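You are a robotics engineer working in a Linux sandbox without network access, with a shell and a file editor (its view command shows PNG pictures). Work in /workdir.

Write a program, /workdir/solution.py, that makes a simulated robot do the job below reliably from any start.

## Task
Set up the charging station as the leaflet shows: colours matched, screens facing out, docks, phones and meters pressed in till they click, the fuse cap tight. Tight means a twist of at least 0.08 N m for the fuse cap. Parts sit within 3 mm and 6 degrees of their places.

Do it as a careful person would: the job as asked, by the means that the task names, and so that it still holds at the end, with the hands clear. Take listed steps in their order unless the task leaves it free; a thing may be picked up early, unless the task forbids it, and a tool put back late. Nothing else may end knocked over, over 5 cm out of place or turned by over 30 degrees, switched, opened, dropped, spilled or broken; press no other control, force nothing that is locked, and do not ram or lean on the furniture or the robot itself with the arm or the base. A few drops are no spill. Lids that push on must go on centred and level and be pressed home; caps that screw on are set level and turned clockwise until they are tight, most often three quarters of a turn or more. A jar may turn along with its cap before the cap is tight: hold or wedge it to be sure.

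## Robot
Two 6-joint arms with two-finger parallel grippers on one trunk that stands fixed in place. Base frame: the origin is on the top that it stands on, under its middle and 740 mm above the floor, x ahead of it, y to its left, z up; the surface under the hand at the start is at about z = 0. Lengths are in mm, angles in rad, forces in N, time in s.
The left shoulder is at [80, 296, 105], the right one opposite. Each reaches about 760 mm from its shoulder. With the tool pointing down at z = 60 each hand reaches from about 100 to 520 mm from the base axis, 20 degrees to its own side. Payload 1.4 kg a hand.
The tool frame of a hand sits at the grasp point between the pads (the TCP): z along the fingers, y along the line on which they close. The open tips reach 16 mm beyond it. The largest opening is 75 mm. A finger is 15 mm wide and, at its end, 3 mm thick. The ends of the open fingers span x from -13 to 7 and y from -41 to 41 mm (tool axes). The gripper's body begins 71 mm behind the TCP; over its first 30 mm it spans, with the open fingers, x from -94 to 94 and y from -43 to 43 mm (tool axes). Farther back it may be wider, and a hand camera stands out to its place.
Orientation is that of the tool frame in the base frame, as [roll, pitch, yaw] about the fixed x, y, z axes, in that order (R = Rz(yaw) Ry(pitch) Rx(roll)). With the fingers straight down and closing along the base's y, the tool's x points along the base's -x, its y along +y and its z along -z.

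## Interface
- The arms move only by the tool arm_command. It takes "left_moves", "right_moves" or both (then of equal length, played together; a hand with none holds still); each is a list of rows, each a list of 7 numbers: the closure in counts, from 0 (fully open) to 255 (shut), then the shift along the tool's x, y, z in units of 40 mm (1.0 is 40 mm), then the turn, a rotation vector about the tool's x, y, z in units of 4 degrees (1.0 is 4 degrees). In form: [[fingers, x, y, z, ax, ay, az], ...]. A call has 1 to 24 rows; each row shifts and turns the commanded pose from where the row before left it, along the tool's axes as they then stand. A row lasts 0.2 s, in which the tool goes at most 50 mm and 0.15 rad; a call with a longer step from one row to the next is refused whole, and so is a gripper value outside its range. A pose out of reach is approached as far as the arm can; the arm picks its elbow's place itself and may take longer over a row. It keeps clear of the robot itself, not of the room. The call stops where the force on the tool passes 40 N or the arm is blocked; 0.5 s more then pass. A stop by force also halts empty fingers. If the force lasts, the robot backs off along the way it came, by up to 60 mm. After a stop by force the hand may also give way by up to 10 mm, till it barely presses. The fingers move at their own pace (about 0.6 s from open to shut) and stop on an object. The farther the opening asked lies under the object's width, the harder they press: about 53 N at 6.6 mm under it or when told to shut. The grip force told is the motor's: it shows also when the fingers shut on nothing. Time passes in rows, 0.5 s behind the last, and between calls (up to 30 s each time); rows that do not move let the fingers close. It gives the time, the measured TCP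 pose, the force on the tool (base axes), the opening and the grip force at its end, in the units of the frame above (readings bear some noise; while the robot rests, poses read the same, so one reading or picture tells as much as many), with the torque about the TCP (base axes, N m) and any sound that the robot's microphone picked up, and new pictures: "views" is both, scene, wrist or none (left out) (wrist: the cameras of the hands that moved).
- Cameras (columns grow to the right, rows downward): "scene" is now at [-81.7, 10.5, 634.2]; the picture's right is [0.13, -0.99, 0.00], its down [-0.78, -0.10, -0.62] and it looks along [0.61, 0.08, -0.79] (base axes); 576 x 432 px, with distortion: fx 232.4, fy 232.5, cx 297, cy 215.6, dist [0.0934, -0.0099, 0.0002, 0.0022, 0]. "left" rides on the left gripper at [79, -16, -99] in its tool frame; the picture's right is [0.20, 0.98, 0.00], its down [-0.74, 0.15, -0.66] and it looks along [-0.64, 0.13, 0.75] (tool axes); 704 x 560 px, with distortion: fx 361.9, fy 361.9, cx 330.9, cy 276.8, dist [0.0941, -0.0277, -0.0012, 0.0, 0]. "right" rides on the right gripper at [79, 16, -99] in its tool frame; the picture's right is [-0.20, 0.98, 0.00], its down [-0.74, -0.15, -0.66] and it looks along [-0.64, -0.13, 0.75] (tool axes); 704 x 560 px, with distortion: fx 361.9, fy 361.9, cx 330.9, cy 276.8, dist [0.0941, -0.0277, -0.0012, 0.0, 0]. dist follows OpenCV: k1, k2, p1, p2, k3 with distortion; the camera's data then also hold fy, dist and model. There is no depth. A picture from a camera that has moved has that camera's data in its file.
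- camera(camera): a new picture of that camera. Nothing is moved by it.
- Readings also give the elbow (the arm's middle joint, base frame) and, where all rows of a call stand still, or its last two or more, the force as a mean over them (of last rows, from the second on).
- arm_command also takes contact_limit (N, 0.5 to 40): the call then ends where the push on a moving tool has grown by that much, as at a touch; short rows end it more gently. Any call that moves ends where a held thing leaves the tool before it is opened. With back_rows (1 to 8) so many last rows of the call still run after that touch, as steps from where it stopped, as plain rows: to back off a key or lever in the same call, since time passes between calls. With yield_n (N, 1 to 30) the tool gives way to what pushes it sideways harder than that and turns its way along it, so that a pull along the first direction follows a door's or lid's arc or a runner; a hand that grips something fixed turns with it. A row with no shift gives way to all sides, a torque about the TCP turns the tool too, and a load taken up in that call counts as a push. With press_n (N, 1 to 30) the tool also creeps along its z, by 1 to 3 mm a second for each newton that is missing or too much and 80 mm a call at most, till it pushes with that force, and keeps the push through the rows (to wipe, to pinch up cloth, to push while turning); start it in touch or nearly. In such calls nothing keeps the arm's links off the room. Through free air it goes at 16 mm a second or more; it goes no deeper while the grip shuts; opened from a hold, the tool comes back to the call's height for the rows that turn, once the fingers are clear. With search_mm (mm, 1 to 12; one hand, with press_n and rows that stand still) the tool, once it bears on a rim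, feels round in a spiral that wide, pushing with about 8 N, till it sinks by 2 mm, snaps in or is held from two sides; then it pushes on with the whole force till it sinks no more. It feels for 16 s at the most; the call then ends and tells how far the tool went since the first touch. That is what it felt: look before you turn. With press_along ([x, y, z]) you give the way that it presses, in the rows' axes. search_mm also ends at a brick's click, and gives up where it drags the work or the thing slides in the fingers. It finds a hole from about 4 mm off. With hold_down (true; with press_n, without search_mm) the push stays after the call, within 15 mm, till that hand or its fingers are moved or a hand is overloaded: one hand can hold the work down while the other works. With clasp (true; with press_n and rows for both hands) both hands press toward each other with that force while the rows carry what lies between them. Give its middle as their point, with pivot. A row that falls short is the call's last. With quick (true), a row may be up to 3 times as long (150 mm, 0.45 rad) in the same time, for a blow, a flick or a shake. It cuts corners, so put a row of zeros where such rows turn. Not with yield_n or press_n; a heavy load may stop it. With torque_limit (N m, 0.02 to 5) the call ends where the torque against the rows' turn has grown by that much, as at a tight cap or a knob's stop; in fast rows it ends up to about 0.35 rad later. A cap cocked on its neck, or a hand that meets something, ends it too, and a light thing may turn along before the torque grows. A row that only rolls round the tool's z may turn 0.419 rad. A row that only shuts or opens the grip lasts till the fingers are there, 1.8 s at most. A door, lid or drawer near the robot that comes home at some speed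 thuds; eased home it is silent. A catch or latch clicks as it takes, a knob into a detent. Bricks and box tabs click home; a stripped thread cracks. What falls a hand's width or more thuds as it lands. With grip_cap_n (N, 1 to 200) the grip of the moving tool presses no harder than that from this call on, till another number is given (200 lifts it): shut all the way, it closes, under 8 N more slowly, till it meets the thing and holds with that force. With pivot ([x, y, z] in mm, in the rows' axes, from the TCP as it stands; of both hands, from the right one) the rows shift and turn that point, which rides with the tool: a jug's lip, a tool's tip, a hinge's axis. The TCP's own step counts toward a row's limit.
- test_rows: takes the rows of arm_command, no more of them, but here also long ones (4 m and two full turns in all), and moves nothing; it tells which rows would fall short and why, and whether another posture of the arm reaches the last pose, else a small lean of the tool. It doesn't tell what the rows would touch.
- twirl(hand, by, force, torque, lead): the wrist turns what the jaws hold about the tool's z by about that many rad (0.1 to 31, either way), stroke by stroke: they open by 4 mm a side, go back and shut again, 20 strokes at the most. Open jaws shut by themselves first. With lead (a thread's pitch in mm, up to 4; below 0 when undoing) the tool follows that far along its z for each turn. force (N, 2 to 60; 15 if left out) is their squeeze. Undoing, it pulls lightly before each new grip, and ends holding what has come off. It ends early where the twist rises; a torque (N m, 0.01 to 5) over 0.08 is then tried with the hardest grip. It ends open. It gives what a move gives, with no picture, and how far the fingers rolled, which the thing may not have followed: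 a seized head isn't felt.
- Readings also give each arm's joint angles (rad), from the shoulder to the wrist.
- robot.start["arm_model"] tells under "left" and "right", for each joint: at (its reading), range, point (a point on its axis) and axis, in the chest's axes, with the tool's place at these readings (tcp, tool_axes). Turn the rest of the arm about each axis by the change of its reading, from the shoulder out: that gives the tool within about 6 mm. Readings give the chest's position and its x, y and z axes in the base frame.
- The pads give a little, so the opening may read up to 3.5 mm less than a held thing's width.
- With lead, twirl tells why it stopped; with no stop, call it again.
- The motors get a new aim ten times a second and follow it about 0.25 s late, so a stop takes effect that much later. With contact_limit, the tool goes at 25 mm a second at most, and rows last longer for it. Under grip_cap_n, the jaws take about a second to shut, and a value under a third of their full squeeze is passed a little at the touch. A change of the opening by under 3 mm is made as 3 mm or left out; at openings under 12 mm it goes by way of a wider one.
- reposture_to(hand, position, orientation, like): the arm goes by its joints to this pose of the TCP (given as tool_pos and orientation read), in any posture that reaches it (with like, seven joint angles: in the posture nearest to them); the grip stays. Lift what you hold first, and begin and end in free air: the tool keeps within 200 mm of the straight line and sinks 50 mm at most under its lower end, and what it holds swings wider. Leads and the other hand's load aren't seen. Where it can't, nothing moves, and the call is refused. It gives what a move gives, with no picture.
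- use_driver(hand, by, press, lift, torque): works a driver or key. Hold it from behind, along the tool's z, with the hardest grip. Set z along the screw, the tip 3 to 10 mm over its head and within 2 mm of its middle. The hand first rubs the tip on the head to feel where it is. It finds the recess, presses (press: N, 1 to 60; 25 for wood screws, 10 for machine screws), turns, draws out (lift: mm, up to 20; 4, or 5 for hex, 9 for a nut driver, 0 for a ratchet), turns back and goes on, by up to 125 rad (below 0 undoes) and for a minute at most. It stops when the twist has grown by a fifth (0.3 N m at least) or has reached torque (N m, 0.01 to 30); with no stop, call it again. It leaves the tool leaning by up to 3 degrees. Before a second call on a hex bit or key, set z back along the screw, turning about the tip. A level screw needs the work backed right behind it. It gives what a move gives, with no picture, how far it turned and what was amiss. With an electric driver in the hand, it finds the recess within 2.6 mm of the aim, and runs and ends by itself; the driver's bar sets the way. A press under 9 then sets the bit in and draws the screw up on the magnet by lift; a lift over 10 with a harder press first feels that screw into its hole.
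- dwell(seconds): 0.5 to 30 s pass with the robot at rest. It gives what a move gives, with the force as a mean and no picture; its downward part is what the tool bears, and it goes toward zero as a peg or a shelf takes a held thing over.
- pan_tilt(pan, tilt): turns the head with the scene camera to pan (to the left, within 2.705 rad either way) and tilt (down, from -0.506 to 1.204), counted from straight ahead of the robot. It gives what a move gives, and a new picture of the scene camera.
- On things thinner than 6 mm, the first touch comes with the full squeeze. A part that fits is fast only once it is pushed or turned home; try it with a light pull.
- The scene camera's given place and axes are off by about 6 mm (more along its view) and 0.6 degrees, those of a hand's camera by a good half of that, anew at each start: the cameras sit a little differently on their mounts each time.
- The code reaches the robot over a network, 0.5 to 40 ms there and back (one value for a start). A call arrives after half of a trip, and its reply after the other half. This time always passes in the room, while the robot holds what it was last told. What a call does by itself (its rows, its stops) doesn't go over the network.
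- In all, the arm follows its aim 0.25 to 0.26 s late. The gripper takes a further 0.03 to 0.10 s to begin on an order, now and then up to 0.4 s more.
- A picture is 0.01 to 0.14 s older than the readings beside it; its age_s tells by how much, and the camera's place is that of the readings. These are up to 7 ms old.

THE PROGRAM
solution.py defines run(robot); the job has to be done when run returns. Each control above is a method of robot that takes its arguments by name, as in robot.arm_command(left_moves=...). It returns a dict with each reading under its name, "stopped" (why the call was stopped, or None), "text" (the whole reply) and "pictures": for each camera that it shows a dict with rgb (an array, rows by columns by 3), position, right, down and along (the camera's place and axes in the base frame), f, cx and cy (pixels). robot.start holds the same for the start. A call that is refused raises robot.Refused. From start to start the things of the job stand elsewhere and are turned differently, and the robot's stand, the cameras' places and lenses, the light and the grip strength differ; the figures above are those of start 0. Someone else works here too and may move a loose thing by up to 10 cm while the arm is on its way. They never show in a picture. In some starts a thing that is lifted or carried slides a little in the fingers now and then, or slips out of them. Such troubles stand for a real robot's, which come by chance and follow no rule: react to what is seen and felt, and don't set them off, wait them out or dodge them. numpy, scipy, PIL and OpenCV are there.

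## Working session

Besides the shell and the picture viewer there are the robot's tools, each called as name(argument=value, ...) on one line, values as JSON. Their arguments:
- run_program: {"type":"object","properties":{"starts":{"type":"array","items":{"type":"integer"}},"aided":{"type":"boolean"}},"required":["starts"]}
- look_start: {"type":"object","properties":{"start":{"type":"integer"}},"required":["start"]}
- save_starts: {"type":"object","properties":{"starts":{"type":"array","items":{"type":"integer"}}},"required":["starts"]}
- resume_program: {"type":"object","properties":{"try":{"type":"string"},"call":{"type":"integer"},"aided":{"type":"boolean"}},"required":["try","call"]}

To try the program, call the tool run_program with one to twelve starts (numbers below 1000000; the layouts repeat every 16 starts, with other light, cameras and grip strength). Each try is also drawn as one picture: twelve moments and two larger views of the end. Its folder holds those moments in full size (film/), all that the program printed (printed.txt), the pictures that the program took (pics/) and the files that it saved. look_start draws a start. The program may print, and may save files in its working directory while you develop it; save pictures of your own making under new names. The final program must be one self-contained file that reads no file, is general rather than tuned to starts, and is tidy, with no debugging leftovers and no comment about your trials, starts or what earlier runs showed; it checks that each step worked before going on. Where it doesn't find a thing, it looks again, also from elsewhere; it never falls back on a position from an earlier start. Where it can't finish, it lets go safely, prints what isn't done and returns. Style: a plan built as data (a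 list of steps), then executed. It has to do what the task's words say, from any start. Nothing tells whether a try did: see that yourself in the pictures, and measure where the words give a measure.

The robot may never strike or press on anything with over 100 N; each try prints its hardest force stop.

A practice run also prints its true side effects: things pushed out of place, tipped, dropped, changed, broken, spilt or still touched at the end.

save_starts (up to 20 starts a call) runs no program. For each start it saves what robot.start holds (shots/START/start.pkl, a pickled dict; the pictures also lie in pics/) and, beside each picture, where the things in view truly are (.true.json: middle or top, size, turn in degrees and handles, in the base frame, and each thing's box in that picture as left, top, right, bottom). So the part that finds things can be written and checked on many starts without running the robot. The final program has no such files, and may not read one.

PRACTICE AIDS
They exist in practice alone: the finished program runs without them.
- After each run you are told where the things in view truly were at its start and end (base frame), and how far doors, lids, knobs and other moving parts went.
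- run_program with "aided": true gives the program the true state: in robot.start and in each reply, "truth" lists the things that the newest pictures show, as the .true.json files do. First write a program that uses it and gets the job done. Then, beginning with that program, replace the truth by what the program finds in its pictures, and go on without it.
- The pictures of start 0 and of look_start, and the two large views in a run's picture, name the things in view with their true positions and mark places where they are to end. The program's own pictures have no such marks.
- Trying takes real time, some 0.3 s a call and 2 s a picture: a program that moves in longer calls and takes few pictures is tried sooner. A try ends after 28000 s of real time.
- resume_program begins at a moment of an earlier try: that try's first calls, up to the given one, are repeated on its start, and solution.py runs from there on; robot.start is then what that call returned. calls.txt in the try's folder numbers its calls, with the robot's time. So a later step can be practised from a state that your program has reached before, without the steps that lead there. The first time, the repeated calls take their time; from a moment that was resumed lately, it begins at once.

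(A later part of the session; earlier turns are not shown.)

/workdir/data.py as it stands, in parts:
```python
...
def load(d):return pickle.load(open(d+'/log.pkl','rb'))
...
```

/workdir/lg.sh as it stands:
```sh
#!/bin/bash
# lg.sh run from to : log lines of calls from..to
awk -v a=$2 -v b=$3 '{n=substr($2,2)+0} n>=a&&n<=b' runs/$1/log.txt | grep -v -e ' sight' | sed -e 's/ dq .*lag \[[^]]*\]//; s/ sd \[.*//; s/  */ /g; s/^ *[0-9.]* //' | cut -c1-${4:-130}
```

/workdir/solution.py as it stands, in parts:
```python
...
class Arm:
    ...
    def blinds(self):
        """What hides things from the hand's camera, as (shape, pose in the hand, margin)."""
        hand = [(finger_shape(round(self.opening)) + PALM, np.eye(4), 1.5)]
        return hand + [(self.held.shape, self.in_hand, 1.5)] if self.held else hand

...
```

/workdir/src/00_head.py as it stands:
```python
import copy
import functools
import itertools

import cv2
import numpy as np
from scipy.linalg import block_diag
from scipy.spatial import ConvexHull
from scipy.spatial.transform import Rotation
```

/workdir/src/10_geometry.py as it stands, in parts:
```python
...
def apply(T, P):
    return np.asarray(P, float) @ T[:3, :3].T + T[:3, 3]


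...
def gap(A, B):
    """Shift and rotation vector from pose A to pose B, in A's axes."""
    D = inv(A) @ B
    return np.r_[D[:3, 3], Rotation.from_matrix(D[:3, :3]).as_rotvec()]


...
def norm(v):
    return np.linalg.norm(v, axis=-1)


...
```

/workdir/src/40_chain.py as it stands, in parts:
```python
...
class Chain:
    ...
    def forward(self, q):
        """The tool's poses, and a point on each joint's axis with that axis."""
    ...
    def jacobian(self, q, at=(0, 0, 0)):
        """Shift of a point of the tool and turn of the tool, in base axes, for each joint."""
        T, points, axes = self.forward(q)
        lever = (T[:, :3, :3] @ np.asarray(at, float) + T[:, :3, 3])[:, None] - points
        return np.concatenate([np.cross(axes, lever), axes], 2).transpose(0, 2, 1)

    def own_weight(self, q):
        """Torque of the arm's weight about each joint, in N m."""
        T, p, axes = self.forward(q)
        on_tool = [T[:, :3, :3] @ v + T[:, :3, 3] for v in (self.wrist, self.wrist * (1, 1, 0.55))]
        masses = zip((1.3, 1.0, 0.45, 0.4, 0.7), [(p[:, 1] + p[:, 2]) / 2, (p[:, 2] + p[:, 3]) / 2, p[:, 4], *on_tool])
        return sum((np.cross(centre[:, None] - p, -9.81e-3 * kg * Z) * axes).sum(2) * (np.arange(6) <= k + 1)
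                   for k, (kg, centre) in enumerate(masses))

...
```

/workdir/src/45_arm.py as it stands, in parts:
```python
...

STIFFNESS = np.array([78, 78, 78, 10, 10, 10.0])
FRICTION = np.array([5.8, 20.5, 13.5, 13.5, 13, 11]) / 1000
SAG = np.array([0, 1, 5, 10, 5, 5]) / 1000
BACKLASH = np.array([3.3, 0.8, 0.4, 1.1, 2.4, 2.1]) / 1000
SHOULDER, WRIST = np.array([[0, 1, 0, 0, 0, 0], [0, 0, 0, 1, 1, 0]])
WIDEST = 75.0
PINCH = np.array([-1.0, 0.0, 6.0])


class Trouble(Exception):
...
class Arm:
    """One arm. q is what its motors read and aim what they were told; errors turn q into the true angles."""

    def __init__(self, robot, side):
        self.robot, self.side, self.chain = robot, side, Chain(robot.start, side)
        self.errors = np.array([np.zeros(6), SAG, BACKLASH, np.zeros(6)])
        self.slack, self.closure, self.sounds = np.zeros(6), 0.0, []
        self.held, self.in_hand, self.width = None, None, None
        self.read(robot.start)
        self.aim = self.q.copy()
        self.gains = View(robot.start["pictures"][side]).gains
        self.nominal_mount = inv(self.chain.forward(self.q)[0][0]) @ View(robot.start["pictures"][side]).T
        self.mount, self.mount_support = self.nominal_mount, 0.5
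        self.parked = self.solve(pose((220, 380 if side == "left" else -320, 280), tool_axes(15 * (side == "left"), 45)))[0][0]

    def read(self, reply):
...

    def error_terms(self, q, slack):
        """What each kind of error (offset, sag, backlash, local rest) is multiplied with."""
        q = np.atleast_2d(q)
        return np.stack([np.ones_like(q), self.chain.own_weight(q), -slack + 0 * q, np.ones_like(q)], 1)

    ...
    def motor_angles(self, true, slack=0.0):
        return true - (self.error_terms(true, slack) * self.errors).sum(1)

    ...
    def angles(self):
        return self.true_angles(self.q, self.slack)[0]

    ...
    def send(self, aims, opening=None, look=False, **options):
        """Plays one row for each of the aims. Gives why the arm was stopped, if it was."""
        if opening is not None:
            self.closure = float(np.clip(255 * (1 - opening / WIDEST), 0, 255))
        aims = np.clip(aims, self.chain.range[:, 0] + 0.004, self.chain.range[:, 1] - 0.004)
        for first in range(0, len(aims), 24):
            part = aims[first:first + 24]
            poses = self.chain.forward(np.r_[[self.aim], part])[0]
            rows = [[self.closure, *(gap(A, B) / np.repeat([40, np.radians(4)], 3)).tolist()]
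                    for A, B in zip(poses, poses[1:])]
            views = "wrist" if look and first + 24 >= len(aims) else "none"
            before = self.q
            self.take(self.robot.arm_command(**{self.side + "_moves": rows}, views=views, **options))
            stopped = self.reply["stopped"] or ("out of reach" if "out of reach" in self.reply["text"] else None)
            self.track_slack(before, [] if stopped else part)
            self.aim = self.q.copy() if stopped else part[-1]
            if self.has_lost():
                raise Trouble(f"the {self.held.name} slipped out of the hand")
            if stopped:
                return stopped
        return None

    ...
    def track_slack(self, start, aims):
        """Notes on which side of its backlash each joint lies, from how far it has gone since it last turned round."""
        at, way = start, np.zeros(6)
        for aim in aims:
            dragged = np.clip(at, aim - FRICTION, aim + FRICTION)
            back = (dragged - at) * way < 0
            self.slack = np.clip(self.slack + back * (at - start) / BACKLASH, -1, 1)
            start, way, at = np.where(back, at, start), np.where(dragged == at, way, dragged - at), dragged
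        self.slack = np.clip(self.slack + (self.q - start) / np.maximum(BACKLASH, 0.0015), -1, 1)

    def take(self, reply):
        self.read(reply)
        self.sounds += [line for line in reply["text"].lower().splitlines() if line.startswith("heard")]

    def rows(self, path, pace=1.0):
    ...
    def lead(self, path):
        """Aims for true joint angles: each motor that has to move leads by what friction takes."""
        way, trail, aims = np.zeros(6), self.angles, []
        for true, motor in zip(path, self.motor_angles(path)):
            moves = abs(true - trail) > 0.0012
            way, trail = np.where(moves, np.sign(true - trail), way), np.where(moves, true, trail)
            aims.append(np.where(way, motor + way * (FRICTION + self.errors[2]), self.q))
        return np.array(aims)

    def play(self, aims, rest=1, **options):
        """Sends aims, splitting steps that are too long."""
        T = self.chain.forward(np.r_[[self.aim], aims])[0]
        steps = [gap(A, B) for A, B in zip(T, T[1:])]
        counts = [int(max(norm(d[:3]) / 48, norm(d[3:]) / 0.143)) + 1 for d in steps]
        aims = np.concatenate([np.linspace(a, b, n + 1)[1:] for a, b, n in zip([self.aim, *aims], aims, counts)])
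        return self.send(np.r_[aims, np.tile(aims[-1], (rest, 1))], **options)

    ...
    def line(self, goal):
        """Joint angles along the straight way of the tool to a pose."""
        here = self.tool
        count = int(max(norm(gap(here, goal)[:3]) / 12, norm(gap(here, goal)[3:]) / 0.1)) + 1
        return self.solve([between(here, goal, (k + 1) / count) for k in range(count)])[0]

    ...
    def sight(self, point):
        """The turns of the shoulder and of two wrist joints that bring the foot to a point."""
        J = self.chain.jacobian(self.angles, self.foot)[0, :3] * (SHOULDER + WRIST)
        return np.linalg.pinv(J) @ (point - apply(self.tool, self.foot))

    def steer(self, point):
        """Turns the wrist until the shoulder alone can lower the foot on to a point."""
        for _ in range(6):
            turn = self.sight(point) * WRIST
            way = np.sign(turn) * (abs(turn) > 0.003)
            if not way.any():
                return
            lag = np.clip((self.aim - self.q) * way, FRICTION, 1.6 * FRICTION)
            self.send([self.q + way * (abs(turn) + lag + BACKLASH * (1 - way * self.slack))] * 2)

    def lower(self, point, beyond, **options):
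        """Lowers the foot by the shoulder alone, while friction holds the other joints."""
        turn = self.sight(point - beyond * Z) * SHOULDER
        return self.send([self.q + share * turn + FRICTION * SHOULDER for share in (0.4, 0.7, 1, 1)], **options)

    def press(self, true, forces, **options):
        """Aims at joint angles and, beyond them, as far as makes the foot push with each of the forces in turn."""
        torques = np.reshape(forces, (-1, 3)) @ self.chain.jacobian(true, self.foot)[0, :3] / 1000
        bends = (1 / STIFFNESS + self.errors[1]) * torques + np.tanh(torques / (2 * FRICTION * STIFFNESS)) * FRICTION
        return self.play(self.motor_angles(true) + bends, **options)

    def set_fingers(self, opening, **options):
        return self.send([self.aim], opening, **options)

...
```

```bash
cd /workdir && cp -r src src_019 && python - <<'E'
import re
p='src/45_arm.py';s=open(p).read()
def rep(a,b,n=1):
    global s
    assert s.count(a)>=1,a
    s=s.replace(a,b) if n==0 else s.replace(a,b,n)
rep('''STIFFNESS = np.array([78, 78, 78, 10, 10, 10.0])
FRICTION = np.array([5.8, 20.5, 13.5, 13.5, 13, 11]) / 1000
SAG''','''# Per joint: N m per rad; the lag by friction in rad, unloaded and per N m; the bend in rad per N m; the play in rad.
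STIFFNESS = np.array([78, 78, 78, 10, 10, 10.0])
FRICTION = np.array([[6, 3.6, 3.6, 9.9, 10.5, 10.5], [0, 1.95, 1.95, 3.5, 5, 0]]) / 1000
SAG''')
rep('''PINCH = np.array([-1.0, 0.0, 6.0])
''','''PINCH = np.array([-1.0, 0.0, 6.0])
PHONE_WEIGHT = 1.8
''')
rep('''"""One arm. q is what its motors read and aim what they were told; errors turn q into the true angles."""''','''"""One arm. q is what its motors read and told what they were told; errors turn q into the true angles."""''')
rep('''self.slack, self.closure, self.sounds = np.zeros(6), 0.0, []
        self.held, self.in_hand, self.width = None, None, None
        self.read(robot.start)
        self.aim = self.q.copy()
''','''self.slack, self.closure, self.clicked = np.zeros(6), 0.0, False
        self.held = self.in_hand = self.hold_doubt = self.width = None
        self.read(robot.start)
        self.told = self.q.copy()
''')
rep('''    def error_terms(self, q, slack):''','''    def load(self, q):
        """Torque of the held part's weight about each joint, in N m."""
        if self.held is None or self.held.kind != "phone":
            return np.zeros_like(np.atleast_2d(q))
        return -PHONE_WEIGHT / 1000 * self.chain.jacobian(q, apply(self.in_hand, self.held.middle))[:, 2]

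    def droop(self, q):
        """How far the joints give way to the weight that the motors do not make up for."""
        return (self.load(q) + 0.03 * self.chain.own_weight(q)) / STIFFNESS

    def friction(self, q):
        return FRICTION[0] + FRICTION[1] * abs(self.chain.own_weight(q) + self.load(q))

    @property
    def aim(self):
        """Where the motors would come to rest without friction."""
        return self.told + self.droop(self.told)[0]

    def error_terms(self, q, slack):''')
rep('self.chain.own_weight(q), -slack','self.chain.own_weight(q) + self.load(q), -slack')
a=s.index('        aims = np.clip(aims, self.chain.range');b=s.index('            if self.has_lost')
s=s[:a]+'''        told = np.clip(aims - self.droop(aims), self.chain.range[:, 0] + 0.004, self.chain.range[:, 1] - 0.004)
        for first in range(0, len(aims), 24):
            part = slice(first, first + 24)
            poses = self.chain.forward(np.r_[[self.told], told[part]])[0]
            rows = [[self.closure, *(gap(A, B) / np.repeat([40, np.radians(4)], 3)).tolist()]
                    for A, B in zip(poses, poses[1:])]
            views = "wrist" if look and part.stop >= len(aims) else "none"
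            before = self.q
            self.take(self.robot.arm_command(**{self.side + "_moves": rows}, views=views, **options))
            stopped = self.reply["stopped"] or ("out of reach" if "out of reach" in self.reply["text"] else None)
            self.track_slack(before, [] if stopped else aims[part])
            self.told = self.q.copy() if stopped else told[part][-1]
'''+s[b:]
rep('''        at, way = start, np.zeros(6)
        for aim in aims:
            dragged = np.clip(at, aim - FRICTION, aim + FRICTION)''','''        at, way, lag = start, np.zeros(6), self.friction(self.q)[0]
        for aim in aims:
            dragged = np.clip(at, aim - lag, aim + lag)''')
rep('''        self.sounds += [line for line in reply["text"].lower().splitlines() if line.startswith("heard")]
''','''        heard = " ".join(line for line in reply["text"].lower().splitlines() if line.startswith("heard"))
        for sound in re.findall("snap|click|pop", heard):
            self.clicked = sound != "pop"
''')
rep('''        for true, motor in zip(path, self.motor_angles(path)):''','''        for true, motor, lag in zip(path, self.motor_angles(path), self.friction(path)):''')
rep('motor + way * (FRICTION + self.errors[2])','motor + way * (lag + self.errors[2])')
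rep('''            lag = np.clip((self.aim - self.q) * way, FRICTION, 1.6 * FRICTION)
''','''            lag = np.clip((self.aim - self.q) * way, *np.outer((1, 1.6), self.friction(self.q)))
''')
rep('''        turn = self.sight(point - beyond * Z) * SHOULDER
        return self.send([self.q + share * turn + FRICTION * SHOULDER for share in (0.4, 0.7, 1, 1)], **options)
''','''        turn, lag = self.sight(point - beyond * Z), self.friction(self.q)[0]
        return self.play([self.q + (share * turn + lag) * SHOULDER for share in (0.3, 0.55, 0.8, 1)], **options)
''')
a=s.index('    def press(');b=s.index('    def set_fingers')
s=s[:a]+'''    def press(self, true, pushes, **options):
        """Aims at joint angles and so far beyond them that the foot gives each of the pushes in turn.

        A push is a force in N and a twist about the vertical in N m.
        """
        J, lag = self.chain.jacobian(true, self.foot)[0], self.friction(true)
        torques = np.reshape(pushes, (-1, 4)) @ np.r_[J[:3] / 1000, J[5:]]
        bends = (1 / STIFFNESS + self.errors[1]) * torques + np.tanh(torques / (2 * lag * STIFFNESS)) * lag
        return self.play(self.motor_angles(true) + bends, **options)

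'''+s[b:]
a=s.index('        self.aim = self.q.copy()\n        T = self.chain.forward(self.aim)')
s=s[:a]+'''        self.told = self.q - self.droop(self.q)[0]
        T = self.chain.forward(self.told)[0][0]
        self.take(self.robot.reposture_to(hand=self.side, position=T[:3, 3].tolist(), like=np.insert(self.told, 2, 0).tolist(),
                                          orientation=Rotation.from_matrix(T[:3, :3]).as_euler("xyz").tolist()))
'''
rep('''        if opening is not None:
            self.closure''','''        aims = np.asarray(aims)
        if opening is not None:
            self.closure''')
rep('''counts = [int(max(norm(d[:3]) / 48, norm(d[3:]) / 0.143)) + 1 for d in steps]''','''counts = [int(max(norm(d[:3]) / 47, norm(d[3:]) / 0.14)) + 1 for d in steps]''')
open(p,'w').write(s)
p='src/00_head.py';s=open(p).read();rep('import itertools\n','import itertools\nimport re\n');open(p,'w').write(s)
E
grep -n "self.aim =\|FRICTION\|sounds" src/*.py | cut -c1-140
```

```text
src/45_arm.py:6:FRICTION = np.array([[6, 3.6, 3.6, 9.9, 10.5, 10.5], [0, 1.95, 1.95, 3.5, 5, 0]]) / 1000
src/45_arm.py:56:        return FRICTION[0] + FRICTION[1] * abs(self.chain.own_weight(q) + self.load(q))
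src/75_job.py:126:        arm.sounds.clear()
src/75_job.py:133:            if arm.sounds or (not seat.clicks and gap(seat.T, arm.tool @ arm.in_hand)[2] < 0.5):
```

```bash
cd /workdir && sed -i 's/PHONE_WEIGHT = 1.8/PHONE_WEIGHT = 1.3/' src/45_arm.py && ./lg.sh 019_start1 601 622 130 | grep -v -e move -e press -e lower | head -30; ./lg.sh 019_start5 1004 1029 130 | grep -v -e move -e press -e lower | head -24;  ls runs/019_start1/dbg | awk '{n=$1+0} n>=601&&n<=622' | tr '\n' ' '
```

```text
#601 fit station ok 185 0.97 [-0.12 -0.38 0.25 0.06 0.01 0.06]
#601 fit meter ok 274 0.93 [-0.42 0.06 -0.63 -0.03 0.96 -0.42]
#601 STEP the green bay's meter
#601 ROUTE meter [ 293.29 -145.02 9.91] 5 [('right', 't28 z48 w24', array([384.68, -40.31]))]
#603 fit station ok 281 0.99 [ 1.17 -0.18 1.54 0.09 -0.34 -0.19]
#603 fit meter rack ok 111 1.00 [ 0.4 -0.19 -0.47 -0.1 0.18 0.03]
#603 fit meter ok 211 1.00 [-0.24 -0.64 0.65 0.38 -0.57 -0.77]
#603 fit meter ok 254 0.96 [-0.43 0.04 0.6 0.35 -0.29 0.15]
#604 fit station ok 209 0.98 [ 0.43 0.55 0.93 0.02 -0.14 0.04]
#604 fit meter ok 314 0.84 [-0.53 0.1 0.76 -0.11 -0.31 -0.66]
#606 fingers 0 23.2 52.9
#607 held True 294 0.72 [-2.38 -0.44 0.82 -0.9 0.89 -0.07]
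#607 fit station ok 211 0.98 [ 0.2 0.19 0.68 0.06 -0.04 -0.04]
#609 held False 0 0.00 [0. 0. 0. 0. 0. 0.]
#609 fit station ok 275 0.99 [ 0.13 0.14 0.56 -0.05 -0.07 -0.05]
#609 miss [-1.37 -0.28 25. -0.22 0.32 -0.09] depth 10 F [-2.5 -2.2 -1.3]
#612 held False 0 0.00 [0. 0. 0. 0. 0. 0.]
#612 fit station ok 268 1.00 [ 0.53 -0.13 0.15 -0.01 0.02 -0.09]
#612 miss [-1.29 -0.51 15.52 -0.1 0.16 -0.11] depth 10 F [1.4 0.4 1.6]
#614 held False 0 0.00 [0. 0. 0. 0. 0. 0.]
#614 fit station ok 266 1.00 [ 0.15 -0.49 -0.4 -0.17 0.08 -0.1 ]
#614 miss [-0.02 0.65 10.43 -0.34 0.38 -0.11] depth 10 F [-1.9 -0.4 4.6]
#615 held False 0 0.00 [0. 0. 0. 0. 0. 0.]
#615 fit station ok 208 1.00 [ 0.21 -0.76 -0.08 -0.2 0.01 -0.07]
#615 miss [ 7.69 4.93 10.53 0.33 -0.98 -0.41] depth 10 F [ 0.7 -1.2 2. ]
#618 held False 0 0.00 [0. 0. 0. 0. 0. 0.]
#618 fit station ok 269 1.00 [ 0.43 -0.01 0.56 0.11 0.02 -0.17]
#618 miss [-1.66 -0.26 16.9 -0.21 0.36 0.24] depth 10 F [2.2 1.5 0. ]
#621 held False 0 0.00 [0. 0. 0. 0. 0. 0.]
#621 fit station ok 267 1.00 [ 0.64 -0.2 -0.29 -0.08 0.02 -0.12]
#1004 fit station ok 304 0.99 [ 0.16 -0.29 0.24 0.01 -0.21 0.02]
#1004 fit meter ok 295 0.92 [-0.04 -0.21 -0.26 -0.12 0.09 0.14]
#1004 STEP the yellow bay's meter
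#1004 ROUTE meter [ 299.5 -150.93 10.56] -24 [('left', 't24 z48 w24', array([384.91, 80.79]))]
#1006 fit station ok 287 0.97 [ 1.35 -1.47 -0.12 -0.46 0.16 -0.05]
#1006 fit meter rack ok 94 1.00 [ 1.33 0.51 -1.11 -0.07 0.37 0.47]
#1006 fit meter ok 254 0.94 [ 0.39 0.04 -0.01 0.66 0.32 0.71]
#1006 fit meter ok 226 0.89 [ 0.91 -1.23 0.28 1.45 0.77 0.3 ]
#1006 fit meter ok 267 0.94 [-0.47 -0.4 0.3 0.12 0.31 0.66]
#1007 fit station ok 204 1.00 [ 0.9 0.02 0.53 -0.19 0.05 0.02]
#1007 fit meter ok 342 0.81 [-0.34 -0.23 0.78 0.3 -0.09 1.13]
#1010 fingers 0 23.0 56.0
#1011 held True 286 0.75 [-1.32 0.34 1.58 0.22 1.82 1.56]
#1011 fit station ok 231 1.00 [ 1.44 -0.21 0.09 -0.01 -0. -0.1 ]
#1013 held False 0 0.00 [0. 0. 0. 0. 0. 0.]
#1013 fit station ok 208 0.94 [-0.17 0.08 -0.47 0.13 -0.03 0.18]
#1013 miss [ 0.38 -0.03 25.58 -0.13 0.16 -0.14] depth 10 F [ 2. -3. 1.4]
#1016 held False 0 0.00 [0. 0. 0. 0. 0. 0.]
#1016 fit station ok 213 0.93 [ 0.15 -0.26 -0.18 0.05 -0.01 0. ]
#1016 miss [-1.78 1.59 15.98 0.17 0.35 0.14] depth 10 F [ 0. -0.5 1.4]
#1023 held False 0 0.00 [0. 0. 0. 0. 0. 0.]
#1023 fit station ok 210 0.92 [ 0.53 1.05 -0.55 0.26 -0.03 0.15]
#1023 miss [-1.63 0.08 4.82 0.69 1.42 0.07] depth 10 F [-0.4 0.5 0.8]
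#1026 TEXT arm_command None ['heard: snap']
0601.jpg 0603.jpg 0604.jpg 0607.jpg 0609.jpg 0612.jpg 0614.jpg 0615.jpg 0618.jpg 0621.jpg 0622.jpg 
```

```bash
cd /workdir && cat > db1.py <<'E'
import numpy as np
d='runs/019_start1'
g={};exec(open(d+'/solution.py').read(),g);g['DEV']['log']=open('/dev/null','w');g['DEV']['img']=False;g['print']=lambda *a,**k:None
old=g['Bench'].see_held
def sh(j,v):
    r=old(j,v)
    if g['DEV']['n']==609:
        f=g['DEV']['fit'];v.blinds=v.blinds[:1];print(g['Edges'](v,f.shape,f.T,[],2.5).count,v.T[:3,3])
        for t in j.things:
            if t.T is not None:
                c=g['Edges'](v,f.shape,f.T,[(t.shape,t.T,1.0)],2.5).count
                if c<100:print(t.name,t.T,c)
        raise EOFError
    return r
g['Bench'].see_held=sh
try:g['_run'](g['Tap'](g['Replay'](d)))
except EOFError:pass
E
timeout 570 python db1.py
```

```text
295 [260.17 -28.96 155.36]
blue phone [[  1.     0.03   0.01 311.12]
 [ -0.03   1.     0.01 -14.36]
 [ -0.01  -0.01   1.    22.34]
 [  0.     0.     0.     1.  ]] 0
```

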